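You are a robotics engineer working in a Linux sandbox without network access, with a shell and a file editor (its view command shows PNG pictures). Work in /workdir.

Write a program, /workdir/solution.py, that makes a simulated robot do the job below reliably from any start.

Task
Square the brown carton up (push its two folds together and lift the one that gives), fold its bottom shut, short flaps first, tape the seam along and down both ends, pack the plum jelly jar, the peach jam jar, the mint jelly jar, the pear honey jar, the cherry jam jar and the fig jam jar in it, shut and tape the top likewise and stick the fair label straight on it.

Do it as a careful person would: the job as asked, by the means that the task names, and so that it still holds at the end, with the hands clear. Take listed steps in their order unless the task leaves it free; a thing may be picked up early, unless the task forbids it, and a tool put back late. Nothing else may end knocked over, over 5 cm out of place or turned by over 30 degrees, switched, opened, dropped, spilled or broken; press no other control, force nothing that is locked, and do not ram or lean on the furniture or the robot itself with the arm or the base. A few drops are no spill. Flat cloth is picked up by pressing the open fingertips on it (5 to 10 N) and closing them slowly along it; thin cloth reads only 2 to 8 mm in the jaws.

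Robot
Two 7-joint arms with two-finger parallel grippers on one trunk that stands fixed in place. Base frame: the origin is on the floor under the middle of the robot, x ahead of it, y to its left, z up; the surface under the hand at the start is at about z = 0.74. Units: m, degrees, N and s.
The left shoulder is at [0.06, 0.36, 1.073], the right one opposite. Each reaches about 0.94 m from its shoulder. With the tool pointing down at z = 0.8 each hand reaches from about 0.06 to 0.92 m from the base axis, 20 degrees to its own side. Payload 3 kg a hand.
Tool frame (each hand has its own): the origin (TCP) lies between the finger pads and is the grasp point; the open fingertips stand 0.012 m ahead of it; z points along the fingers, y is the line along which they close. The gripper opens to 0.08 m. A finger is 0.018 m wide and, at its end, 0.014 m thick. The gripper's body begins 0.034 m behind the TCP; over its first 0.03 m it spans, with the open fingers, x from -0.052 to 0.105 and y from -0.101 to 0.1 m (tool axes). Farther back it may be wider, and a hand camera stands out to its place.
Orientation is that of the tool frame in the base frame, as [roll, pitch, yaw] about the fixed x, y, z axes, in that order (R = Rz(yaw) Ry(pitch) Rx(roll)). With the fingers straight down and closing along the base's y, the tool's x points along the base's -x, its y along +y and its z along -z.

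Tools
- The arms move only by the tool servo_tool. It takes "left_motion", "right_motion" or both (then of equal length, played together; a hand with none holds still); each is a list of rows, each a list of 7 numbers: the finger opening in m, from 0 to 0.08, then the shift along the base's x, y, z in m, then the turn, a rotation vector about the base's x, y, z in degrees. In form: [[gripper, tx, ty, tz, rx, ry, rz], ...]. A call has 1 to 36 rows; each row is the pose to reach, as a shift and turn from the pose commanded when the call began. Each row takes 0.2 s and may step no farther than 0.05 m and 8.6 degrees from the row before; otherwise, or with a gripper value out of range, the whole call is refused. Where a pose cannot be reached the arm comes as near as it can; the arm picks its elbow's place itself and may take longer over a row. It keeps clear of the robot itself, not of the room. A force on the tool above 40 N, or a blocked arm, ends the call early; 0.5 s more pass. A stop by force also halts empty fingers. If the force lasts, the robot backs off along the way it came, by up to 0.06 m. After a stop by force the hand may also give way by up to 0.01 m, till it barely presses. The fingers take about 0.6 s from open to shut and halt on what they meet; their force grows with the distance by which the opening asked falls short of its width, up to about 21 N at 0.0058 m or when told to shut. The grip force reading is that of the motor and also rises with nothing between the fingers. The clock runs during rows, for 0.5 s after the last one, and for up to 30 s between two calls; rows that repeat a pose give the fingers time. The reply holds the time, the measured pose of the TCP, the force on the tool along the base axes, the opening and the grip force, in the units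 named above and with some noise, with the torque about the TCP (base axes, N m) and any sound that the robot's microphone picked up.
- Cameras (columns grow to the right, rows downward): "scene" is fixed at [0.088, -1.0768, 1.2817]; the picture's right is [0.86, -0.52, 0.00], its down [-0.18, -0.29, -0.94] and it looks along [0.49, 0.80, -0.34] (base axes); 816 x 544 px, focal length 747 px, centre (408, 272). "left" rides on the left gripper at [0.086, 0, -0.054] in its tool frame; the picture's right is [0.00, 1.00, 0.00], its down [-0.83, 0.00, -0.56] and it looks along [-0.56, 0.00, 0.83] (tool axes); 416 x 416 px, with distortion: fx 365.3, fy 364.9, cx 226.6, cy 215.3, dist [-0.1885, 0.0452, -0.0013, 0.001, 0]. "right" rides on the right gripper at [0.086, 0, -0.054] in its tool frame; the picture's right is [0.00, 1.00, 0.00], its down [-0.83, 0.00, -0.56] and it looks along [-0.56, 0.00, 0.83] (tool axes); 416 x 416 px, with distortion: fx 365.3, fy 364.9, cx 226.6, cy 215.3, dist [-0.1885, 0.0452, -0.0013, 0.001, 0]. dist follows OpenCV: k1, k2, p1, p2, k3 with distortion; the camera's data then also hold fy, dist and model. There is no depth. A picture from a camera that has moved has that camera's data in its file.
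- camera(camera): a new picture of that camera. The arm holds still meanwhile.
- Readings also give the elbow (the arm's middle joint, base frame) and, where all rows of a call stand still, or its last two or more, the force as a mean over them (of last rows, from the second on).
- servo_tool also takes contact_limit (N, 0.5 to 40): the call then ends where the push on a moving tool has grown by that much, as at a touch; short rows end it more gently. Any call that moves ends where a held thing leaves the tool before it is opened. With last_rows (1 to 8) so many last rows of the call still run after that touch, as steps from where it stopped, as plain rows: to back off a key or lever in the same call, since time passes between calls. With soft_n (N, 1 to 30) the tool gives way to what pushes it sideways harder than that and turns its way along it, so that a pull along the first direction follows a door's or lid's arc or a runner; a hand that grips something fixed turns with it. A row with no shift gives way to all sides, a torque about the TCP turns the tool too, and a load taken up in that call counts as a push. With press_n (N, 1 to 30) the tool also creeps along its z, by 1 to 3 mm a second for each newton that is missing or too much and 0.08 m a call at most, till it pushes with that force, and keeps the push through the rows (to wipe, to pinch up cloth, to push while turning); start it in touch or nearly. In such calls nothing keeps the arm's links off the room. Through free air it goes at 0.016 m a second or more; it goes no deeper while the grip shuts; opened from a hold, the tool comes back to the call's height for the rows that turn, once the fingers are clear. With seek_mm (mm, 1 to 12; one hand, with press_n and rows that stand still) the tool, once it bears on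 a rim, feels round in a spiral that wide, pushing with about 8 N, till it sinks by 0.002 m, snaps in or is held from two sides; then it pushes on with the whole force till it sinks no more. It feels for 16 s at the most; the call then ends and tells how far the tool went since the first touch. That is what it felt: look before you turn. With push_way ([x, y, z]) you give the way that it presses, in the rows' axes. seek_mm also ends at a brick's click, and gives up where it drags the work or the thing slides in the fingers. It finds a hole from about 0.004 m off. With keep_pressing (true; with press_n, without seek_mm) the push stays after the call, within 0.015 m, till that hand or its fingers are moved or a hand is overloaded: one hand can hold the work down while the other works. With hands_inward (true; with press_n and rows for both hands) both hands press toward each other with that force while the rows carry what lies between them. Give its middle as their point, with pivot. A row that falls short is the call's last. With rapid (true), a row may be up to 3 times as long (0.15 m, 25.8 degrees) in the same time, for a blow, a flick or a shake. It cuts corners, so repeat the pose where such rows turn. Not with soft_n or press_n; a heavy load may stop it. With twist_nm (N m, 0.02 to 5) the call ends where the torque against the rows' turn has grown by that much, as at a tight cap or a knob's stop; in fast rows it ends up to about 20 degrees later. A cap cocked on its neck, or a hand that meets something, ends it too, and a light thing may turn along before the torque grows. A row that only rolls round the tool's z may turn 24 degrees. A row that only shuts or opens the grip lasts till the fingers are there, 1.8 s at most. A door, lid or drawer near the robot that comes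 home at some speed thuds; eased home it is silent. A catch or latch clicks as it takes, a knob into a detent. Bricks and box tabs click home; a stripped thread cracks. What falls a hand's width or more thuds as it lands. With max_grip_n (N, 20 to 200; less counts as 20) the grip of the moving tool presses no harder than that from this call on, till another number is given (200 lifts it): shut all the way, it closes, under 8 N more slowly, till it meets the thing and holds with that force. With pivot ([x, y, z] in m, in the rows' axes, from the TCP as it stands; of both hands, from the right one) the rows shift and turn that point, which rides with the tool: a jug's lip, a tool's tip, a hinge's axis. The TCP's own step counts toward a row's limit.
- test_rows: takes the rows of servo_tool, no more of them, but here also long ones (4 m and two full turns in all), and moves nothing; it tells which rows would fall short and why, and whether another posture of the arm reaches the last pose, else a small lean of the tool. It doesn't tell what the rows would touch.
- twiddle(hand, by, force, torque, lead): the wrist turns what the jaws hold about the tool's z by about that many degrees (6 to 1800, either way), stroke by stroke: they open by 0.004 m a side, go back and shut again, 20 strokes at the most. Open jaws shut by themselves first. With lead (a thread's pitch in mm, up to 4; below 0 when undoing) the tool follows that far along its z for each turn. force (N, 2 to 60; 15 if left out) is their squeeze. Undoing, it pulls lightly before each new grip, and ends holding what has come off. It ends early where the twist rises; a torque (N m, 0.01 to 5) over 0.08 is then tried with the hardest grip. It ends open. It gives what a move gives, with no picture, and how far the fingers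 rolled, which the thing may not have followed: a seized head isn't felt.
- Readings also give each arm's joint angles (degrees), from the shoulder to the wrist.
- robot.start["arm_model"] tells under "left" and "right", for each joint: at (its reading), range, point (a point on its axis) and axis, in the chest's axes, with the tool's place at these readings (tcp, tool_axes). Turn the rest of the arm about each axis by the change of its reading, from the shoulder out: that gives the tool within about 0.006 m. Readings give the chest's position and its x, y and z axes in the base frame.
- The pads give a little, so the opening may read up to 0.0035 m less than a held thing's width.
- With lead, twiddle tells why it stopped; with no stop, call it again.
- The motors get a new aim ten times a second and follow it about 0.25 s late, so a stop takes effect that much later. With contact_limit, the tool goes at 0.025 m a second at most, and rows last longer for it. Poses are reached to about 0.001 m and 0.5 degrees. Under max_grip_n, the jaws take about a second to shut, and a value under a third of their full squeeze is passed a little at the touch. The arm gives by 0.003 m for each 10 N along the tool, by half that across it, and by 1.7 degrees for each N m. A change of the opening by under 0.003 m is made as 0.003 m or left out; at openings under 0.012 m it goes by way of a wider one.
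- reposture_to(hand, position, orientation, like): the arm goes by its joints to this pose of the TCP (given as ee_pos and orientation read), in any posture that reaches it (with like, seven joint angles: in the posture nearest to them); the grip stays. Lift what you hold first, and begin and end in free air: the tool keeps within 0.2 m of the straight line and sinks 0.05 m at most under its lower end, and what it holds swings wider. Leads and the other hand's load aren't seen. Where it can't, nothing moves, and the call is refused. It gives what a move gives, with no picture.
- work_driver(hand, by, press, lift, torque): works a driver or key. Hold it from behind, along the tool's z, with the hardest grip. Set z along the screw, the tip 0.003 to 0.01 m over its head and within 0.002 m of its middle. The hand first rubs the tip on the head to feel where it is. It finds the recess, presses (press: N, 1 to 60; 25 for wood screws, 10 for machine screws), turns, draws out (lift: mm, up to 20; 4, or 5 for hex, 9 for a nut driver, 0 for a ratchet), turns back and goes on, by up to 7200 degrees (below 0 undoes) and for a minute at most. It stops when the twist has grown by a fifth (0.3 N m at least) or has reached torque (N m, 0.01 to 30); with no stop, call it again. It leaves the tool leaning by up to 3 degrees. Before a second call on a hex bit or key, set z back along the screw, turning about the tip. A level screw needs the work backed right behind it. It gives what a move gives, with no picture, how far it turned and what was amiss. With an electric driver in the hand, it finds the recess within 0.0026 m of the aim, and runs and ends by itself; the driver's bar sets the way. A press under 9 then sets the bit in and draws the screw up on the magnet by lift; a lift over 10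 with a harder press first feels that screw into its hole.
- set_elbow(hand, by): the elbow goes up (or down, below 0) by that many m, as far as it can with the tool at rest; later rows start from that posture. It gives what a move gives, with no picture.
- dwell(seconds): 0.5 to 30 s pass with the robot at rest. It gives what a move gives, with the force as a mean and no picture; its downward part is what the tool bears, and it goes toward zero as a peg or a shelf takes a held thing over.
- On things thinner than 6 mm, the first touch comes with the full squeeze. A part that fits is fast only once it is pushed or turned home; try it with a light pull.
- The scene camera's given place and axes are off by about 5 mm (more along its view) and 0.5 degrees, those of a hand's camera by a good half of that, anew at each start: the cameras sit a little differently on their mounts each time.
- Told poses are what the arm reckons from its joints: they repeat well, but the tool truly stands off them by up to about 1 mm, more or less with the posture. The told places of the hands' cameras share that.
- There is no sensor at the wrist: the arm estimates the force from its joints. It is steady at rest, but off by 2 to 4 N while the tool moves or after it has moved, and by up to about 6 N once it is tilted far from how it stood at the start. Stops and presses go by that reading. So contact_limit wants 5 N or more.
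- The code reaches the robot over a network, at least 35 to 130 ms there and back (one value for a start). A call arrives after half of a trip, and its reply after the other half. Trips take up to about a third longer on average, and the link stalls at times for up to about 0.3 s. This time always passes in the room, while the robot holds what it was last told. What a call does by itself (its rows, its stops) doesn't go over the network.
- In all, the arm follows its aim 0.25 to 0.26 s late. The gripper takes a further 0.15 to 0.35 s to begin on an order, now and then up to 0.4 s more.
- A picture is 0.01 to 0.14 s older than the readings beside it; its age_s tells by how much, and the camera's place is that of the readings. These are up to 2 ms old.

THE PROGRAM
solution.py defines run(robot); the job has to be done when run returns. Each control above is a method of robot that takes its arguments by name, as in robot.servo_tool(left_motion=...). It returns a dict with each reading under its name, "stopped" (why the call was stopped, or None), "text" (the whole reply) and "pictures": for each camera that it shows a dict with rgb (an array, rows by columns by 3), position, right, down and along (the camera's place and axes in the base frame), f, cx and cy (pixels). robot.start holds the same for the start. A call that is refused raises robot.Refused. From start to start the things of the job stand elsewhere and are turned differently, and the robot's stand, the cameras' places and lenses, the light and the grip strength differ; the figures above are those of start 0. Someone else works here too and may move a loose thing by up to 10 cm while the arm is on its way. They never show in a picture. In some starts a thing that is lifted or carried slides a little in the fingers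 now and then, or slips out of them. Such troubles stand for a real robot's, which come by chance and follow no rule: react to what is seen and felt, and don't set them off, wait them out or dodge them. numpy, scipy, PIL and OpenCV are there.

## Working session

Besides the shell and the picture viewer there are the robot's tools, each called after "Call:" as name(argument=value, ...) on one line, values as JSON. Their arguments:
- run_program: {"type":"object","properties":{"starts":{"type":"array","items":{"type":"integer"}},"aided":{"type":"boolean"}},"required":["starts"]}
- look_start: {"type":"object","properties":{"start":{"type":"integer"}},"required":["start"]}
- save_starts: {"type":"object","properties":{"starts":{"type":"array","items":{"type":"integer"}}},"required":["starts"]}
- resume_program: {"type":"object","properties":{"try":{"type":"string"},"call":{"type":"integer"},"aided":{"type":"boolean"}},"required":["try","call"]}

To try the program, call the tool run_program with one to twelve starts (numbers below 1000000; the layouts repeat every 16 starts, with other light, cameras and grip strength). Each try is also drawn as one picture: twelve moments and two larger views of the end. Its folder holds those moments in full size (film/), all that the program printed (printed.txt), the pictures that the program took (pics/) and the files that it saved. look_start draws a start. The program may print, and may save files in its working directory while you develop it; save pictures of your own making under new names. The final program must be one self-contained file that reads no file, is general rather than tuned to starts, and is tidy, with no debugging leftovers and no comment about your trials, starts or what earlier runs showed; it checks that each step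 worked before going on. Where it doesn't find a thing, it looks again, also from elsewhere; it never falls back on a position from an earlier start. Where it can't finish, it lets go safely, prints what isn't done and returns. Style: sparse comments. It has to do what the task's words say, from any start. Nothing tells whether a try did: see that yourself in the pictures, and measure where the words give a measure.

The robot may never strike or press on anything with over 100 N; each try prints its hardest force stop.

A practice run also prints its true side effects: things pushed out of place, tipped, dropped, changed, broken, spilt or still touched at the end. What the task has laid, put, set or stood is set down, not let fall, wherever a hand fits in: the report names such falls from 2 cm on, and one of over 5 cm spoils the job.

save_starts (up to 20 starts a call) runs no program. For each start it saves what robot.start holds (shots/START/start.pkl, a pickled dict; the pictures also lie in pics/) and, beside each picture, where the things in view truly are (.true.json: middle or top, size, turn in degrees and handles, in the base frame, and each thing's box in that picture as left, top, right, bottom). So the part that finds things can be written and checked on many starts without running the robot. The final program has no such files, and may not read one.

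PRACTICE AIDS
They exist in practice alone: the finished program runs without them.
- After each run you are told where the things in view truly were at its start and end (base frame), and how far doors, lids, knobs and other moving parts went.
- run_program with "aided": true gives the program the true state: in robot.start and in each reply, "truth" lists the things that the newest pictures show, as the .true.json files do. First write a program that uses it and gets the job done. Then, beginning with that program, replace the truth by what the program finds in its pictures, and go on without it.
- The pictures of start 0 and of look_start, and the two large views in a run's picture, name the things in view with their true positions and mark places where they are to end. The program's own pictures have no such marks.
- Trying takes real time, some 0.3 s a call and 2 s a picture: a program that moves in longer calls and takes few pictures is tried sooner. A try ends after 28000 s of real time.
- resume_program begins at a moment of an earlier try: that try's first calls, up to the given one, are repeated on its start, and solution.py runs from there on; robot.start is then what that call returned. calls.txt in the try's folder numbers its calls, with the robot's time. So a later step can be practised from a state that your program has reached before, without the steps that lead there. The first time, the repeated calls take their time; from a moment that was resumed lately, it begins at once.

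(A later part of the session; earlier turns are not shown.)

Call:
run_program(starts=[48,49,50,51,52,53,54,55,56,57,65,67], aided=true)

```text
start 48: the program ran to its end; ended at 873 s after 488 calls; force stops 0; side effects: none; picture: runs/065_start48/film.png
truly, at the start (base frame, m): brown carton middle [0.719, 0.002, 0.742], turned -93.0 degrees; plum jelly jar middle [0.672, 0.185, 0.772], turned -42.0 degrees; brown carton inside top [0.679, 0.004, 0.816], turned -93.0 degrees; peach jam jar middle [0.768, 0.168, 0.772], turned -33.0 degrees; mint jelly jar middle [0.875, 0.124, 0.772], turned -79.0 degrees; pear honey jar middle [0.666, -0.368, 0.772], turned -82.0 degrees; cherry jam jar middle [0.765, -0.307, 0.772], turned -82.0 degrees; fig jam jar middle [0.758, -0.384, 0.772], turned -98.0 degrees; fair label middle [0.89, 0.277, 0.815], turned -66.0 degrees; brown carton left bottom flap middle [0.642, 0.039, 0.748], turned to 0.0 degrees (shut 90.0, open 0.0); brown carton left wall middle [0.72, 0.035, 0.748], turned to 2.0 degrees (shut 90.0, open 0.0); brown carton front bottom flap middle [0.636, 0.006, 0.742], turned to 0.0 degrees (shut 90.0, open 0.0); brown carton right bottom flap middle [0.632, -0.171, 0.744], turned to -0.0 degrees (shut 90.0, open 0.0); label feeder middle [0.92, 0.29, 0.777], turned -66.0 degrees; brown carton left top flap middle [0.799, 0.031, 0.748], turned to 0.0 degrees (shut 90.0, open 0.0); brown carton back bottom flap middle [0.63, -0.139, 0.751], turned to 0.0 degrees (shut 90.0, open 0.0)
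truly, at the end (base frame, m): brown carton middle [0.664, -0.171, 0.787], turned 172.0 degrees; fair label middle [0.677, -0.064, 0.835], turned -98.0 degrees; red tape gun middle [0.731, -0.515, 0.769], turned -7.0 degrees; brown carton front top flap middle [0.669, -0.135, 0.833], turned to 90.2 degrees (shut 90.0, open 0.0)
truly, parts that move: brown carton left bottom flap turns from 90 (shut) to 0 (open) degrees: 0 at the start, 0 to 155.1 on the way, 89.7 at the end; brown carton left wall turns from 90 (shut) to 0 (open) degrees: 2 at the start, 2 to 91.2 on the way, 87.4 at the end; brown carton front bottom flap turns from 90 (shut) to 0 (open) degrees: 0 at the start, -1.7 to 90.4 on the way, 90.1 at the end; brown carton right bottom flap turns from 90 (shut) to 0 (open) degrees: -0 at the start, -0 to 155.6 on the way, 89.7 at the end; brown carton left top flap turns from 90 (shut) to 0 (open) degrees: 0 at the start, -104 to 97.4 on the way, 89.9 at the end; brown carton back bottom flap turns from 90 (shut) to 0 (open) degrees: 0 at the start, -5.8 to 90.4 on the way, 90 at the end; brown carton right wall turns from 90 (shut) to 0 (open) degrees: 2 at the start, 2 to 134.7 on the way, 87.4 at the end; brown carton back wall turns from 90 (shut) to 0 (open) degrees: 178 at the start, 45.3 to 178 on the way, 92.6 at the end
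trouble 0: the fingers missed a jar

start 49: the program ran to its end; ended at 896 s after 600 calls; force stops 0; side effects: none; picture: runs/065_start49/film.png
truly, at the start (base frame, m): brown carton middle [0.713, -0.048, 0.742], turned -100.0 degrees; plum jelly jar middle [0.63, 0.162, 0.772], turned -56.0 degrees; brown carton inside top [0.674, -0.041, 0.816], turned -100.0 degrees; peach jam jar middle [0.731, 0.165, 0.772], turned -32.0 degrees; mint jelly jar middle [0.911, 0.106, 0.772], turned -48.0 degrees; pear honey jar middle [0.666, -0.329, 0.772], turned -147.0 degrees; cherry jam jar middle [0.75, -0.342, 0.772], turned -90.0 degrees; fig jam jar middle [0.853, -0.341, 0.772], turned -105.0 degrees; fair label middle [0.645, 0.315, 0.815], turned -107.0 degrees; label feeder middle [0.677, 0.305, 0.777], turned -107.0 degrees; brown carton right bottom flap middle [0.605, -0.209, 0.744], turned to -0.0 degrees (shut 90.0, open 0.0); brown carton back bottom flap middle [0.606, -0.176, 0.751], turned to 0.0 degrees (shut 90.0, open 0.0); brown carton back wall middle [0.688, -0.19, 0.751], turned to 178.0 degrees (shut 90.0, open 0.0); brown carton back top flap middle [0.769, -0.205, 0.751], turned to 0.0 degrees (shut 90.0, open 0.0); brown carton left bottom flap middle [0.641, -0.002, 0.748], turned to 0.0 degrees (shut 90.0, open 0.0); brown carton front bottom flap middle [0.631, -0.034, 0.742], turned to 0.0 degrees (shut 90.0, open 0.0)
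truly, at the end (base frame, m): brown carton middle [0.669, -0.173, 0.787], turned 172.0 degrees; plum jelly jar middle [0.671, -0.137, 0.776], turned -133.0 degrees; peach jam jar middle [0.682, -0.062, 0.776], turned -114.0 degrees; mint jelly jar middle [0.616, -0.119, 0.78], turned -88.0 degrees; pear honey jar middle [0.786, -0.758, 0.772], turned -154.0 degrees; cherry jam jar middle [0.671, -0.721, 0.772], turned -92.0 degrees; fig jam jar middle [0.596, -0.721, 0.772], turned -107.0 degrees; fair label middle [0.645, 0.315, 0.815], turned -107.0 degrees; label feeder middle [0.677, 0.305, 0.777], turned -107.0 degrees; brown carton front top flap middle [0.664, -0.207, 0.848], turned to -66.6 degrees (shut 90.0, open 0.0); brown carton back top flap middle [0.688, 0.008, 0.847], turned to -67.4 degrees (shut 90.0, open 0.0); red tape gun middle [0.832, -0.499, 0.769], turned -15.0 degrees
truly, parts that move: brown carton right bottom flap turns from 90 (shut) to 0 (open) degrees: -0 at the start, -0 to 155.9 on the way, 90 at the end; brown carton back bottom flap turns from 90 (shut) to 0 (open) degrees: 0 at the start, -4.7 to 90.5 on the way, 90.3 at the end; brown carton back wall turns from 90 (shut) to 0 (open) degrees: 178 at the start, 45 to 178 on the way, 92.7 at the end; brown carton back top flap turns from 90 (shut) to 0 (open) degrees: 0 at the start, -114.8 to 2.1 on the way, -67.4 at the end; brown carton left bottom flap turns from 90 (shut) to 0 (open) degrees: 0 at the start, 0 to 154 on the way, 90.2 at the end; brown carton front bottom flap turns from 90 (shut) to 0 (open) degrees: 0 at the start, -1.5 to 90.4 on the way, 90.2 at the end; brown carton left wall turns from 90 (shut) to 0 (open) degrees: 2 at the start, 2 to 91.9 on the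 way, 87.3 at the end; brown carton left top flap turns from 90 (shut) to 0 (open) degrees: 0 at the start, -103.9 to 0.1 on the way, -60.6 at the end
trouble 9: the fingers missed a jar
trouble 9: right hand out of reach, approached as far as the arm can: row 7 (row 7: the arm is stretched; short
trouble 9: right hand out of reach, approached as far as the arm can: row 7 (row 7: the arm is stretched; short
trouble 9: right hand out of reach, approached as far as the arm can: row 7 (row 7: the arm is stretched; short
trouble 9: right hand out of reach, approached as far as the arm can: row 7 (row 7: the arm is stretched; short
trouble 9: right hand out of reach, approached as far as the arm can: row 7 (row 7: the arm is stretched; short
trouble 9: right hand out of reach, approached as far as the arm can: row 7 (row 7: the arm is stretched; short
trouble 9: right hand out of reach, approached as far as the arm can: row 7 (row 7: the arm is stretched; short
trouble 9: right hand out of reach, approached as far as the arm can: row 7 (row 7: the arm is stretched; short
trouble 9: right hand out of reach, approached as far as the arm can: row 7 (row 7: the arm is stretched; short
trouble 9: right hand out of reach, approached as far as the arm can: row 7 (row 7: the arm is stretched; short
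trouble 9: right hand out of reach, approached as far as the arm can: row 7 (row 7: the arm is stretched; short

start 50: the program ran to its end; ended at 877 s after 490 calls; force stops 0; side effects: none; picture: runs/065_start50/film.png
truly, at the start (base frame, m): brown carton middle [0.685, -0.031, 0.742], turned -81.0 degrees; plum jelly jar middle [0.648, 0.153, 0.772], turned -34.0 degrees; brown carton inside top [0.646, -0.037, 0.816], turned -81.0 degrees; peach jam jar middle [0.764, 0.15, 0.772], turned -50.0 degrees; mint jelly jar middle [0.853, 0.153, 0.772], turned -96.0 degrees; pear honey jar middle [0.644, -0.349, 0.772], turned -134.0 degrees; cherry jam jar middle [0.747, -0.308, 0.772], turned -104.0 degrees; fig jam jar middle [0.859, -0.342, 0.772], turned -105.0 degrees; fair label middle [0.7, 0.273, 0.815], turned -69.0 degrees; brown carton back bottom flap middle [0.626, -0.187, 0.751], turned to 0.0 degrees (shut 90.0, open 0.0); label feeder middle [0.731, 0.285, 0.777], turned -69.0 degrees; brown carton right bottom flap middle [0.635, -0.218, 0.744], turned to -0.0 degrees (shut 90.0, open 0.0); brown carton back wall middle [0.708, -0.174, 0.751], turned to 178.0 degrees (shut 90.0, open 0.0); brown carton front bottom flap middle [0.604, -0.044, 0.742], turned to 0.0 degrees (shut 90.0, open 0.0); brown carton left bottom flap middle [0.603, -0.011, 0.748], turned to 0.0 degrees (shut 90.0, open 0.0); brown carton back top flap middle [0.79, -0.161, 0.751], turned to 0.0 degrees (shut 90.0, open 0.0)
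truly, at the end (base frame, m): brown carton middle [0.683, -0.178, 0.787], turned 171.0 degrees; fair label middle [0.697, -0.07, 0.835], turned -98.0 degrees; label feeder middle [0.731, 0.285, 0.777], turned -69.0 degrees; brown carton front top flap middle [0.688, -0.141, 0.833], turned to 90.2 degrees (shut 90.0, open 0.0); red tape gun middle [0.816, -0.483, 0.769], turned 4.0 degrees; brown carton right top flap middle [0.621, -0.092, 0.829], turned to 89.9 degrees (shut 90.0, open 0.0)
truly, parts that move: brown carton back bottom flap turns from 90 (shut) to 0 (open) degrees: 0 at the start, -5.7 to 90.4 on the way, 90 at the end; brown carton right bottom flap turns from 90 (shut) to 0 (open) degrees: -0 at the start, -0 to 153.5 on the way, 89.7 at the end; brown carton back wall turns from 90 (shut) to 0 (open) degrees: 178 at the start, 45 to 178 on the way, 92.6 at the end; brown carton front bottom flap turns from 90 (shut) to 0 (open) degrees: 0 at the start, -1.5 to 90.3 on the way, 90 at the end; brown carton left bottom flap turns from 90 (shut) to 0 (open) degrees: 0 at the start, 0 to 155.4 on the way, 89.7 at the end; brown carton back top flap turns from 90 (shut) to 0 (open) degrees: 0 at the start, -114.7 to 90.3 on the way, 90.2 at the end; brown carton left wall turns from 90 (shut) to 0 (open) degrees: 2 at the start, 2 to 91.9 on the way, 87.4 at the end; brown carton left top flap turns from 90 (shut) to 0 (open) degrees: 0 at the start, -111 to 96.9 on the way, 89.9 at the end
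trouble 9: stopped in row 3 (right hand): the held thing left the tool; the commanded pose is now the measured

start 51: the program ran to its end; ended at 910 s after 479 calls; force stops 0; side effects: none; picture: runs/065_start51/film.png
truly, at the start (base frame, m): brown carton middle [0.739, -0.021, 0.742], turned -103.0 degrees; plum jelly jar middle [0.649, 0.18, 0.772], turned -40.0 degrees; brown carton inside top [0.701, -0.012, 0.816], turned -103.0 degrees; peach jam jar middle [0.764, 0.143, 0.772], turned -53.0 degrees; mint jelly jar middle [0.873, 0.166, 0.772], turned -63.0 degrees; pear honey jar middle [0.631, -0.362, 0.772], turned -118.0 degrees; cherry jam jar middle [0.754, -0.315, 0.772], turned -97.0 degrees; fig jam jar middle [0.876, -0.304, 0.772], turned -99.0 degrees; fair label middle [0.773, 0.3, 0.815], turned -62.0 degrees; brown carton right bottom flap middle [0.622, -0.176, 0.744], turned to -0.0 degrees (shut 90.0, open 0.0); brown carton back bottom flap middle [0.626, -0.143, 0.751], turned to 0.0 degrees (shut 90.0, open 0.0); brown carton back wall middle [0.706, -0.162, 0.751], turned to 178.0 degrees (shut 90.0, open 0.0); brown carton left bottom flap middle [0.67, 0.028, 0.748], turned to 0.0 degrees (shut 90.0, open 0.0); brown carton back top flap middle [0.787, -0.181, 0.751], turned to 0.0 degrees (shut 90.0, open 0.0); brown carton front bottom flap middle [0.659, -0.002, 0.742], turned to 0.0 degrees (shut 90.0, open 0.0); brown carton left wall middle [0.747, 0.01, 0.748], turned to 2.0 degrees (shut 90.0, open 0.0)
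truly, at the end (base frame, m): brown carton middle [0.665, -0.174, 0.787], turned 172.0 degrees; fair label middle [0.678, -0.067, 0.835], turned -98.0 degrees; label feeder middle [0.802, 0.315, 0.777], turned -62.0 degrees; brown carton front top flap middle [0.67, -0.137, 0.833], turned to 90.1 degrees (shut 90.0, open 0.0); red tape gun middle [0.823, -0.504, 0.769], turned -9.0 degrees
truly, parts that move: brown carton right bottom flap turns from 90 (shut) to 0 (open) degrees: -0 at the start, -0 to 156.7 on the way, 89.7 at the end; brown carton back bottom flap turns from 90 (shut) to 0 (open) degrees: 0 at the start, -5.4 to 90.5 on the way, 90 at the end; brown carton back wall turns from 90 (shut) to 0 (open) degrees: 178 at the start, 45 to 178 on the way, 92.6 at the end; brown carton left bottom flap turns from 90 (shut) to 0 (open) degrees: 0 at the start, 0 to 154.3 on the way, 89.7 at the end; brown carton back top flap turns from 90 (shut) to 0 (open) degrees: 0 at the start, -114.6 to 90.3 on the way, 90.2 at the end; brown carton front bottom flap turns from 90 (shut) to 0 (open) degrees: 0 at the start, -1.5 to 90.4 on the way, 90.1 at the end; brown carton left wall turns from 90 (shut) to 0 (open) degrees: 2 at the start, 2 to 91.9 on the way, 87.4 at the end; brown carton left top flap turns from 90 (shut) to 0 (open) degrees: 0 at the start, -104.4 to 97.4 on the way, 89.9 at the end
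trouble 3: the carton isn't where it was

start 52: the program ran to its end; ended at 897 s after 480 calls; force stops 0; side effects: none; picture: runs/065_start52/film.png
truly, at the start (base frame, m): brown carton middle [0.756, -0.048, 0.742], turned -83.0 degrees; plum jelly jar middle [0.643, 0.13, 0.772], turned -72.0 degrees; brown carton inside top [0.717, -0.053, 0.816], turned -83.0 degrees; peach jam jar middle [0.735, 0.136, 0.772], turned -49.0 degrees; mint jelly jar middle [0.846, 0.131, 0.772], turned -64.0 degrees; pear honey jar middle [0.632, -0.333, 0.772], turned -85.0 degrees; cherry jam jar middle [0.734, -0.339, 0.772], turned -129.0 degrees; fig jam jar middle [0.84, -0.372, 0.772], turned -98.0 degrees; fair label middle [0.774, 0.278, 0.815], turned -71.0 degrees; label feeder middle [0.805, 0.289, 0.777], turned -71.0 degrees; brown carton left bottom flap middle [0.674, -0.025, 0.748], turned to 0.0 degrees (shut 90.0, open 0.0); brown carton left wall middle [0.752, -0.015, 0.748], turned to 2.0 degrees (shut 90.0, open 0.0); brown carton back bottom flap middle [0.692, -0.202, 0.751], turned to 0.0 degrees (shut 90.0, open 0.0); brown carton front bottom flap middle [0.674, -0.058, 0.742], turned to 0.0 degrees (shut 90.0, open 0.0); brown carton left top flap middle [0.83, -0.005, 0.748], turned to 0.0 degrees (shut 90.0, open 0.0); red tape gun middle [0.758, -0.495, 0.769], turned 0.0 degrees
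truly, at the end (base frame, m): brown carton middle [0.666, -0.171, 0.787], turned 172.0 degrees; fair label middle [0.679, -0.062, 0.835], turned -98.0 degrees; red tape gun middle [0.761, -0.495, 0.769], turned 1.0 degrees; label feeder middle [0.805, 0.289, 0.777], turned -71.0 degrees; brown carton front top flap middle [0.671, -0.135, 0.833], turned to 90.2 degrees (shut 90.0, open 0.0)
truly, parts that move: brown carton left bottom flap turns from 90 (shut) to 0 (open) degrees: 0 at the start, 0 to 154.2 on the way, 89.7 at the end; brown carton left wall turns from 90 (shut) to 0 (open) degrees: 2 at the start, 2 to 91.9 on the way, 87.4 at the end; brown carton back bottom flap turns from 90 (shut) to 0 (open) degrees: 0 at the start, -5.7 to 90.4 on the way, 90 at the end; brown carton front bottom flap turns from 90 (shut) to 0 (open) degrees: 0 at the start, -1.5 to 90.4 on the way, 90 at the end; brown carton left top flap turns from 90 (shut) to 0 (open) degrees: 0 at the start, -105.4 to 95.9 on the way, 89.9 at the end; brown carton back wall turns from 90 (shut) to 0 (open) degrees: 178 at the start, 45 to 178 on the way, 92.6 at the end; brown carton front top flap turns from 90 (shut) to 0 (open) degrees: 0 at the start, -114.3 to 90.3 on the way, 90.2 at the end; brown carton back top flap turns from 90 (shut) to 0 (open) degrees: 0 at the start, -115.4 to 90.3 on the way, 90.2 at the end
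trouble 3: the carton isn't where it was

start 53: the program ran to its end; ended at 989 s after 559 calls; force stops 0; side effects: fair label is still touched; picture: runs/065_start53/film.png
truly, at the start (base frame, m): brown carton middle [0.68, -0.084, 0.742], turned -64.0 degrees; plum jelly jar middle [0.613, 0.165, 0.772], turned -62.0 degrees; brown carton inside top [0.645, -0.101, 0.816], turned -64.0 degrees; peach jam jar middle [0.698, 0.151, 0.772], turned -18.0 degrees; mint jelly jar middle [0.903, 0.121, 0.772], turned -97.0 degrees; pear honey jar middle [0.609, -0.306, 0.772], turned -130.0 degrees; cherry jam jar middle [0.739, -0.365, 0.772], turned -91.0 degrees; fig jam jar middle [0.857, -0.365, 0.772], turned -139.0 degrees; fair label middle [0.878, 0.289, 0.815], turned -111.0 degrees; brown carton back bottom flap middle [0.669, -0.25, 0.751], turned to 0.0 degrees (shut 90.0, open 0.0); brown carton front bottom flap middle [0.606, -0.119, 0.742], turned to 0.0 degrees (shut 90.0, open 0.0); brown carton back wall middle [0.743, -0.214, 0.751], turned to 178.0 degrees (shut 90.0, open 0.0); brown carton left bottom flap middle [0.595, -0.088, 0.748], turned to 0.0 degrees (shut 90.0, open 0.0); brown carton left wall middle [0.666, -0.054, 0.748], turned to 2.0 degrees (shut 90.0, open 0.0); brown carton left top flap middle [0.737, -0.02, 0.748], turned to 0.0 degrees (shut 90.0, open 0.0); brown carton back top flap middle [0.817, -0.178, 0.751], turned to 0.0 degrees (shut 90.0, open 0.0)
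truly, at the end (base frame, m): brown carton middle [0.671, -0.173, 0.787], turned 171.0 degrees; fair label middle [0.589, -0.49, 1.066], turned -3.0 degrees; brown carton front top flap middle [0.677, -0.137, 0.833], turned to 90.2 degrees (shut 90.0, open 0.0); red tape gun middle [0.838, -0.493, 0.769], turned -2.0 degrees
truly, parts that move: brown carton back bottom flap turns from 90 (shut) to 0 (open) degrees: 0 at the start, -5.2 to 90.4 on the way, 90 at the end; brown carton front bottom flap turns from 90 (shut) to 0 (open) degrees: 0 at the start, -1.5 to 90.3 on the way, 90 at the end; brown carton back wall turns from 90 (shut) to 0 (open) degrees: 178 at the start, 45 to 178 on the way, 92.6 at the end; brown carton left bottom flap turns from 90 (shut) to 0 (open) degrees: 0 at the start, 0 to 155.3 on the way, 89.7 at the end; brown carton left wall turns from 90 (shut) to 0 (open) degrees: 2 at the start, 2 to 91.9 on the way, 87.4 at the end; brown carton left top flap turns from 90 (shut) to 0 (open) degrees: 0 at the start, -103.3 to 97.5 on the way, 89.9 at the end; brown carton back top flap turns from 90 (shut) to 0 (open) degrees: 0 at the start, -115.2 to 90.3 on the way, 90.2 at the end; brown carton front top flap turns from 90 (shut) to 0 (open) degrees: 0 at the start, -114.3 to 90.3 on the way, 90.2 at the end
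trouble 0: stopped in row 3 (left hand): the held thing left the tool; the commanded pose is now the measured o
trouble 6: stopped in row 5 (left hand): the arm was blocked (hand on something outside); the commanded pose is
trouble 12: left hand out of reach, approached as far as the arm can: row 11 (row 11: joint 5, 6 at its end (1 i
trouble 12: the label isn't in the fingers
trouble 12: the label isn't in the fingers
trouble 12: the label is askew

start 54: the program ran to its end; ended at 850 s after 463 calls; force stops 0; side effects: none; picture: runs/065_start54/film.png
truly, at the start (base frame, m): brown carton middle [0.735, -0.015, 0.742], turned -110.0 degrees; plum jelly jar middle [0.659, 0.165, 0.772], turned -35.0 degrees; brown carton inside top [0.698, -0.001, 0.816], turned -110.0 degrees; peach jam jar middle [0.758, 0.156, 0.772], turned -46.0 degrees; mint jelly jar middle [0.859, 0.127, 0.772], turned -89.0 degrees; pear honey jar middle [0.667, -0.365, 0.772], turned -140.0 degrees; cherry jam jar middle [0.748, -0.321, 0.772], turned -87.0 degrees; fig jam jar middle [0.861, -0.343, 0.772], turned -101.0 degrees; fair label middle [0.795, 0.289, 0.815], turned -72.0 degrees; brown carton right wall middle [0.674, -0.181, 0.744], turned to 2.0 degrees (shut 90.0, open 0.0); brown carton right bottom flap middle [0.6, -0.154, 0.744], turned to -0.0 degrees (shut 90.0, open 0.0); brown carton back wall middle [0.685, -0.151, 0.751], turned to 178.0 degrees (shut 90.0, open 0.0); brown carton right top flap middle [0.748, -0.209, 0.744], turned to -0.0 degrees (shut 90.0, open 0.0); brown carton back bottom flap middle [0.608, -0.122, 0.751], turned to 0.0 degrees (shut 90.0, open 0.0); brown carton left bottom flap middle [0.673, 0.043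, 0.748], turned to 0.0 degrees (shut 90.0, open 0.0); brown carton back top flap middle [0.763, -0.179, 0.751], turned to 0.0 degrees (shut 90.0, open 0.0)
truly, at the end (base frame, m): brown carton middle [0.67, -0.177, 0.787], turned 172.0 degrees; fair label middle [0.681, -0.07, 0.835], turned -98.0 degrees; label feeder middle [0.827, 0.3, 0.777], turned -72.0 degrees; brown carton front top flap middle [0.675, -0.14, 0.833], turned to 90.2 degrees (shut 90.0, open 0.0); red tape gun middle [0.825, -0.513, 0.769], turned -4.0 degrees
truly, parts that move: brown carton right wall turns from 90 (shut) to 0 (open) degrees: 2 at the start, 2 to 134.5 on the way, 87.4 at the end; brown carton right bottom flap turns from 90 (shut) to 0 (open) degrees: -0 at the start, -0.1 to 156 on the way, 89.7 at the end; brown carton back wall turns from 90 (shut) to 0 (open) degrees: 178 at the start, 45.5 to 178 on the way, 92.6 at the end; brown carton right top flap turns from 90 (shut) to 0 (open) degrees: -0 at the start, -106.2 to 95 on the way, 89.9 at the end; brown carton back bottom flap turns from 90 (shut) to 0 (open) degrees: 0 at the start, -6.3 to 90.4 on the way, 90 at the end; brown carton left bottom flap turns from 90 (shut) to 0 (open) degrees: 0 at the start, 0 to 153.1 on the way, 89.7 at the end; brown carton back top flap turns from 90 (shut) to 0 (open) degrees: 0 at the start, -114.5 to 90.3 on the way, 90.2 at the end; brown carton front bottom flap turns from 90 (shut) to 0 (open) degrees: 0 at the start, -1.5 to 90.4 on the way, 90.1 at the end

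start 55: the program ran to its end; ended at 989 s after 532 calls; force stops 0; side effects: none; picture: runs/065_start55/film.png
truly, at the start (base frame, m): brown carton middle [0.726, -0.035, 0.742], turned -90.0 degrees; plum jelly jar middle [0.649, 0.132, 0.772], turned -65.0 degrees; brown carton inside top [0.686, -0.035, 0.816], turned -90.0 degrees; peach jam jar middle [0.741, 0.133, 0.772], turned -45.0 degrees; mint jelly jar middle [0.841, 0.149, 0.772], turned -67.0 degrees; pear honey jar middle [0.606, -0.353, 0.772], turned -117.0 degrees; cherry jam jar middle [0.748, -0.326, 0.772], turned -94.0 degrees; fig jam jar middle [0.886, -0.322, 0.772], turned -131.0 degrees; fair label middle [0.809, 0.292, 0.815], turned -66.0 degrees; brown carton back bottom flap middle [0.643, -0.18, 0.751], turned to 0.0 degrees (shut 90.0, open 0.0); brown carton right bottom flap middle [0.647, -0.213, 0.744], turned to -0.0 degrees (shut 90.0, open 0.0); brown carton back wall middle [0.726, -0.18, 0.751], turned to 178.0 degrees (shut 90.0, open 0.0); brown carton front bottom flap middle [0.643, -0.035, 0.742], turned to 0.0 degrees (shut 90.0, open 0.0); brown carton left bottom flap middle [0.647, -0.002, 0.748], turned to 0.0 degrees (shut 90.0, open 0.0); brown carton back top flap middle [0.808, -0.18, 0.751], turned to 0.0 degrees (shut 90.0, open 0.0); brown carton left wall middle [0.726, -0.003, 0.748], turned to 2.0 degrees (shut 90.0, open 0.0)
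truly, at the end (base frame, m): brown carton middle [0.663, -0.172, 0.787], turned 171.0 degrees; fair label middle [0.676, -0.064, 0.835], turned -99.0 degrees; label feeder middle [0.839, 0.305, 0.777], turned -66.0 degrees; brown carton front top flap middle [0.668, -0.135, 0.833], turned to 90.2 degrees (shut 90.0, open 0.0); red tape gun middle [0.842, -0.503, 0.769], turned 17.0 degrees
truly, parts that move: brown carton back bottom flap turns from 90 (shut) to 0 (open) degrees: 0 at the start, -5.7 to 90.4 on the way, 90 at the end; brown carton right bottom flap turns from 90 (shut) to 0 (open) degrees: -0 at the start, -0 to 155.2 on the way, 89.7 at the end; brown carton back wall turns from 90 (shut) to 0 (open) degrees: 178 at the start, 45 to 178 on the way, 92.6 at the end; brown carton front bottom flap turns from 90 (shut) to 0 (open) degrees: 0 at the start, -1.5 to 90.4 on the way, 90.1 at the end; brown carton left bottom flap turns from 90 (shut) to 0 (open) degrees: 0 at the start, 0 to 157.6 on the way, 89.7 at the end; brown carton back top flap turns from 90 (shut) to 0 (open) degrees: 0 at the start, -115 to 90.3 on the way, 90.2 at the end; brown carton left wall turns from 90 (shut) to 0 (open) degrees: 2 at the start, 2 to 91.9 on the way, 87.4 at the end; brown carton left top flap turns from 90 (shut) to 0 (open) degrees: 0 at the start, -105.5 to 97.1 on the way, 89.9 at the end
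trouble 3: the carton isn't where it was
trouble 6: stopped in row 3 (right hand): the held thing left the tool; the commanded pose is now the measured 
trouble 9: the fingers missed a jar

start 56: the program ran to its end; ended at 1094 s after 585 calls; force stops 0; side effects: none; picture: runs/065_start56/film.png
truly, at the start (base frame, m): brown carton middle [0.712, -0.067, 0.742], turned -79.0 degrees; plum jelly jar middle [0.632, 0.163, 0.772], turned -55.0 degrees; brown carton inside top [0.673, -0.074, 0.816], turned -79.0 degrees; peach jam jar middle [0.744, 0.149, 0.772], turned -56.0 degrees; mint jelly jar middle [0.852, 0.137, 0.772], turned -85.0 degrees; pear honey jar middle [0.656, -0.355, 0.772], turned -138.0 degrees; cherry jam jar middle [0.755, -0.353, 0.772], turned -88.0 degrees; fig jam jar middle [0.898, -0.348, 0.772], turned -107.0 degrees; fair label middle [0.762, 0.269, 0.815], turned -70.0 degrees; brown carton back bottom flap middle [0.658, -0.225, 0.751], turned to 0.0 degrees (shut 90.0, open 0.0); brown carton right bottom flap middle [0.668, -0.256, 0.744], turned to -0.0 degrees (shut 90.0, open 0.0); brown carton front bottom flap middle [0.631, -0.082, 0.742], turned to 0.0 degrees (shut 90.0, open 0.0); brown carton back wall middle [0.739, -0.209, 0.751], turned to 178.0 degrees (shut 90.0, open 0.0); label feeder middle [0.793, 0.281, 0.777], turned -70.0 degrees; brown carton left bottom flap middle [0.628, -0.05, 0.748], turned to 0.0 degrees (shut 90.0, open 0.0); brown carton left wall middle [0.705, -0.035, 0.748], turned to 2.0 degrees (shut 90.0, open 0.0)
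truly, at the end (base frame, m): brown carton middle [0.682, -0.177, 0.787], turned 172.0 degrees; fair label middle [0.696, -0.068, 0.835], turned -98.0 degrees; label feeder middle [0.793, 0.281, 0.777], turned -70.0 degrees; red tape gun middle [0.756, -0.522, 0.769], turned -16.0 degrees; brown carton front top flap middle [0.687, -0.14, 0.833], turned to 90.2 degrees (shut 90.0, open 0.0)
truly, parts that move: brown carton back bottom flap turns from 90 (shut) to 0 (open) degrees: 0 at the start, -5.2 to 90.5 on the way, 90 at the end; brown carton right bottom flap turns from 90 (shut) to 0 (open) degrees: -0 at the start, -0 to 153.7 on the way, 89.7 at the end; brown carton front bottom flap turns from 90 (shut) to 0 (open) degrees: 0 at the start, -1.4 to 90.4 on the way, 90 at the end; brown carton back wall turns from 90 (shut) to 0 (open) degrees: 178 at the start, 45 to 178 on the way, 92.5 at the end; brown carton left bottom flap turns from 90 (shut) to 0 (open) degrees: 0 at the start, 0 to 155.8 on the way, 89.7 at the end; brown carton left wall turns from 90 (shut) to 0 (open) degrees: 2 at the start, 2 to 91.9 on the way, 87.5 at the end; brown carton back top flap turns from 90 (shut) to 0 (open) degrees: 0 at the start, -114.3 to 90.3 on the way, 90.2 at the end; brown carton left top flap turns from 90 (shut) to 0 (open) degrees: 0 at the start, -110.3 to 96.7 on the way, 89.9 at the end
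trouble 3: the carton isn't where it was
trouble 6: the tape doesn't take on the far end

start 57: the program ran to its end; ended at 863 s after 486 calls; force stops 0; side effects: none; picture: runs/065_start57/film.png
truly, at the start (base frame, m): brown carton middle [0.75, -0.028, 0.742], turned -90.0 degrees; plum jelly jar middle [0.68, 0.143, 0.772], turned -65.0 degrees; brown carton inside top [0.71, -0.028, 0.816], turned -90.0 degrees; peach jam jar middle [0.766, 0.143, 0.772], turned -52.0 degrees; mint jelly jar middle [0.852, 0.143, 0.772], turned -74.0 degrees; pear honey jar middle [0.68, -0.343, 0.772], turned -120.0 degrees; cherry jam jar middle [0.766, -0.343, 0.772], turned -102.0 degrees; fig jam jar middle [0.852, -0.343, 0.772], turned -115.0 degrees; fair label middle [0.778, 0.27, 0.815], turned -90.0 degrees; brown carton right bottom flap middle [0.671, -0.205, 0.744], turned to -0.0 degrees (shut 90.0, open 0.0); brown carton back bottom flap middle [0.667, -0.173, 0.751], turned to 0.0 degrees (shut 90.0, open 0.0); brown carton right wall middle [0.75, -0.206, 0.744], turned to 2.0 degrees (shut 90.0, open 0.0); brown carton back wall middle [0.75, -0.173, 0.751], turned to 178.0 degrees (shut 90.0, open 0.0); red tape gun middle [0.768, -0.475, 0.769], turned 0.0 degrees; brown carton left bottom flap middle [0.671, 0.005, 0.748], turned to 0.0 degrees (shut 90.0, open 0.0); brown carton front bottom flap middle [0.667, -0.028, 0.742], turned to 0.0 degrees (shut 90.0, open 0.0)
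truly, at the end (base frame, m): brown carton middle [0.672, -0.175, 0.787], turned 171.0 degrees; fair label middle [0.686, -0.067, 0.835], turned -99.0 degrees; red tape gun middle [0.77, -0.476, 0.769], turned 0.0 degrees; label feeder middle [0.811, 0.27, 0.777], turned -90.0 degrees; brown carton front top flap middle [0.678, -0.138, 0.833], turned to 90.2 degrees (shut 90.0, open 0.0)
truly, parts that move: brown carton right bottom flap turns from 90 (shut) to 0 (open) degrees: -0 at the start, -0 to 155 on the way, 89.7 at the end; brown carton back bottom flap turns from 90 (shut) to 0 (open) degrees: 0 at the start, -6 to 90.4 on the way, 90 at the end; brown carton right wall turns from 90 (shut) to 0 (open) degrees: 2 at the start, 2 to 135 on the way, 87.4 at the end; brown carton back wall turns from 90 (shut) to 0 (open) degrees: 178 at the start, 45 to 178 on the way, 92.6 at the end; brown carton left bottom flap turns from 90 (shut) to 0 (open) degrees: 0 at the start, 0 to 156 on the way, 89.7 at the end; brown carton front bottom flap turns from 90 (shut) to 0 (open) degrees: 0 at the start, -2.3 to 90.4 on the way, 90.1 at the end; brown carton back top flap turns from 90 (shut) to 0 (open) degrees: 0 at the start, -114.6 to 90.3 on the way, 90.2 at the end; brown carton left wall turns from 90 (shut) to 0 (open) degrees: 2 at the start, 2 to 91.8 on the way, 87.4 at the end
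trouble 0: the fingers missed a jar

start 65: the program ran to its end; ended at 862 s after 485 calls; force stops 0; side effects: none; picture: runs/065_start65/film.png
truly, at the start (base frame, m): brown carton middle [0.713, -0.047, 0.742], turned -100.0 degrees; plum jelly jar middle [0.63, 0.163, 0.772], turned -56.0 degrees; brown carton inside top [0.674, -0.041, 0.816], turned -100.0 degrees; peach jam jar middle [0.731, 0.166, 0.772], turned -32.0 degrees; mint jelly jar middle [0.911, 0.106, 0.772], turned -48.0 degrees; pear honey jar middle [0.666, -0.329, 0.772], turned -147.0 degrees; cherry jam jar middle [0.75, -0.342, 0.772], turned -90.0 degrees; fig jam jar middle [0.853, -0.341, 0.772], turned -105.0 degrees; fair label middle [0.645, 0.315, 0.815], turned -107.0 degrees; brown carton back bottom flap middle [0.607, -0.176, 0.751], turned to 0.0 degrees (shut 90.0, open 0.0); brown carton right bottom flap middle [0.605, -0.209, 0.744], turned to -0.0 degrees (shut 90.0, open 0.0); brown carton back wall middle [0.688, -0.19, 0.751], turned to 178.0 degrees (shut 90.0, open 0.0); label feeder middle [0.677, 0.305, 0.777], turned -107.0 degrees; brown carton front bottom flap middle [0.631, -0.033, 0.742], turned to 0.0 degrees (shut 90.0, open 0.0); brown carton left bottom flap middle [0.641, -0.002, 0.748], turned to 0.0 degrees (shut 90.0, open 0.0); brown carton back top flap middle [0.769, -0.204, 0.751], turned to 0.0 degrees (shut 90.0, open 0.0)
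truly, at the end (base frame, m): brown carton middle [0.67, -0.171, 0.787], turned 171.0 degrees; fair label middle [0.685, -0.064, 0.835], turned -99.0 degrees; label feeder middle [0.677, 0.305, 0.777], turned -107.0 degrees; brown carton front top flap middle [0.676, -0.135, 0.833], turned to 90.1 degrees (shut 90.0, open 0.0); red tape gun middle [0.833, -0.5, 0.769], turned -17.0 degrees
truly, parts that move: brown carton back bottom flap turns from 90 (shut) to 0 (open) degrees: 0 at the start, -6.3 to 90.5 on the way, 90 at the end; brown carton right bottom flap turns from 90 (shut) to 0 (open) degrees: -0 at the start, -0 to 154.4 on the way, 89.7 at the end; brown carton back wall turns from 90 (shut) to 0 (open) degrees: 178 at the start, 45 to 178 on the way, 92.3 at the end; brown carton front bottom flap turns from 90 (shut) to 0 (open) degrees: 0 at the start, -1.5 to 90.4 on the way, 90.1 at the end; brown carton left bottom flap turns from 90 (shut) to 0 (open) degrees: 0 at the start, 0 to 153.7 on the way, 89.7 at the end; brown carton back top flap turns from 90 (shut) to 0 (open) degrees: 0 at the start, -114.3 to 90.3 on the way, 90.2 at the end; brown carton right wall turns from 90 (shut) to 0 (open) degrees: 2 at the start, 2 to 135 on the way, 87.7 at the end; brown carton left wall turns from 90 (shut) to 0 (open) degrees: 2 at the start, 2 to 91.9 on the way, 87.7 at the end
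trouble 0: stopped in row 1 (left hand): the force on the tool changed by as much as was asked; the commanded p

start 67: the program ran to its end; ended at 896 s after 485 calls; force stops 0; side effects: none; picture: runs/065_start67/film.png
truly, at the start (base frame, m): brown carton middle [0.739, -0.021, 0.742], turned -103.0 degrees; plum jelly jar middle [0.649, 0.18, 0.772], turned -40.0 degrees; brown carton inside top [0.701, -0.012, 0.816], turned -103.0 degrees; peach jam jar middle [0.764, 0.143, 0.772], turned -53.0 degrees; mint jelly jar middle [0.873, 0.166, 0.772], turned -63.0 degrees; pear honey jar middle [0.631, -0.362, 0.772], turned -118.0 degrees; cherry jam jar middle [0.754, -0.315, 0.772], turned -97.0 degrees; fig jam jar middle [0.876, -0.304, 0.772], turned -99.0 degrees; fair label middle [0.773, 0.3, 0.815], turned -62.0 degrees; brown carton back bottom flap middle [0.626, -0.143, 0.751], turned to 0.0 degrees (shut 90.0, open 0.0); brown carton right bottom flap middle [0.622, -0.176, 0.744], turned to -0.0 degrees (shut 90.0, open 0.0); brown carton back wall middle [0.706, -0.162, 0.751], turned to 178.0 degrees (shut 90.0, open 0.0); brown carton left bottom flap middle [0.67, 0.028, 0.748], turned to 0.0 degrees (shut 90.0, open 0.0); brown carton front bottom flap middle [0.659, -0.002, 0.742], turned to 0.0 degrees (shut 90.0, open 0.0); label feeder middle [0.802, 0.315, 0.777], turned -62.0 degrees; brown carton left wall middle [0.747, 0.01, 0.748], turned to 2.0 degrees (shut 90.0, open 0.0)
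truly, at the end (base frame, m): brown carton middle [0.679, -0.173, 0.787], turned 172.0 degrees; fair label middle [0.692, -0.066, 0.835], turned -98.0 degrees; label feeder middle [0.802, 0.315, 0.777], turned -62.0 degrees; brown carton front top flap middle [0.684, -0.137, 0.833], turned to 90.2 degrees (shut 90.0, open 0.0); red tape gun middle [0.821, -0.505, 0.769], turned -9.0 degrees
truly, parts that move: brown carton back bottom flap turns from 90 (shut) to 0 (open) degrees: 0 at the start, -5.8 to 90.4 on the way, 90 at the end; brown carton right bottom flap turns from 90 (shut) to 0 (open) degrees: -0 at the start, -0 to 152.6 on the way, 89.7 at the end; brown carton back wall turns from 90 (shut) to 0 (open) degrees: 178 at the start, 45 to 178 on the way, 92.6 at the end; brown carton left bottom flap turns from 90 (shut) to 0 (open) degrees: 0 at the start, 0 to 155.3 on the way, 89.7 at the end; brown carton front bottom flap turns from 90 (shut) to 0 (open) degrees: 0 at the start, -1.4 to 90.4 on the way, 90.1 at the end; brown carton left wall turns from 90 (shut) to 0 (open) degrees: 2 at the start, 2 to 91.8 on the way, 87.4 at the end; brown carton back top flap turns from 90 (shut) to 0 (open) degrees: 0 at the start, -115.9 to 90.3 on the way, 90.2 at the end; brown carton left top flap turns from 90 (shut) to 0 (open) degrees: 0 at the start, -110.3 to 97.3 on the way, 89.9 at the end
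trouble 0: the fingers missed a jar
```

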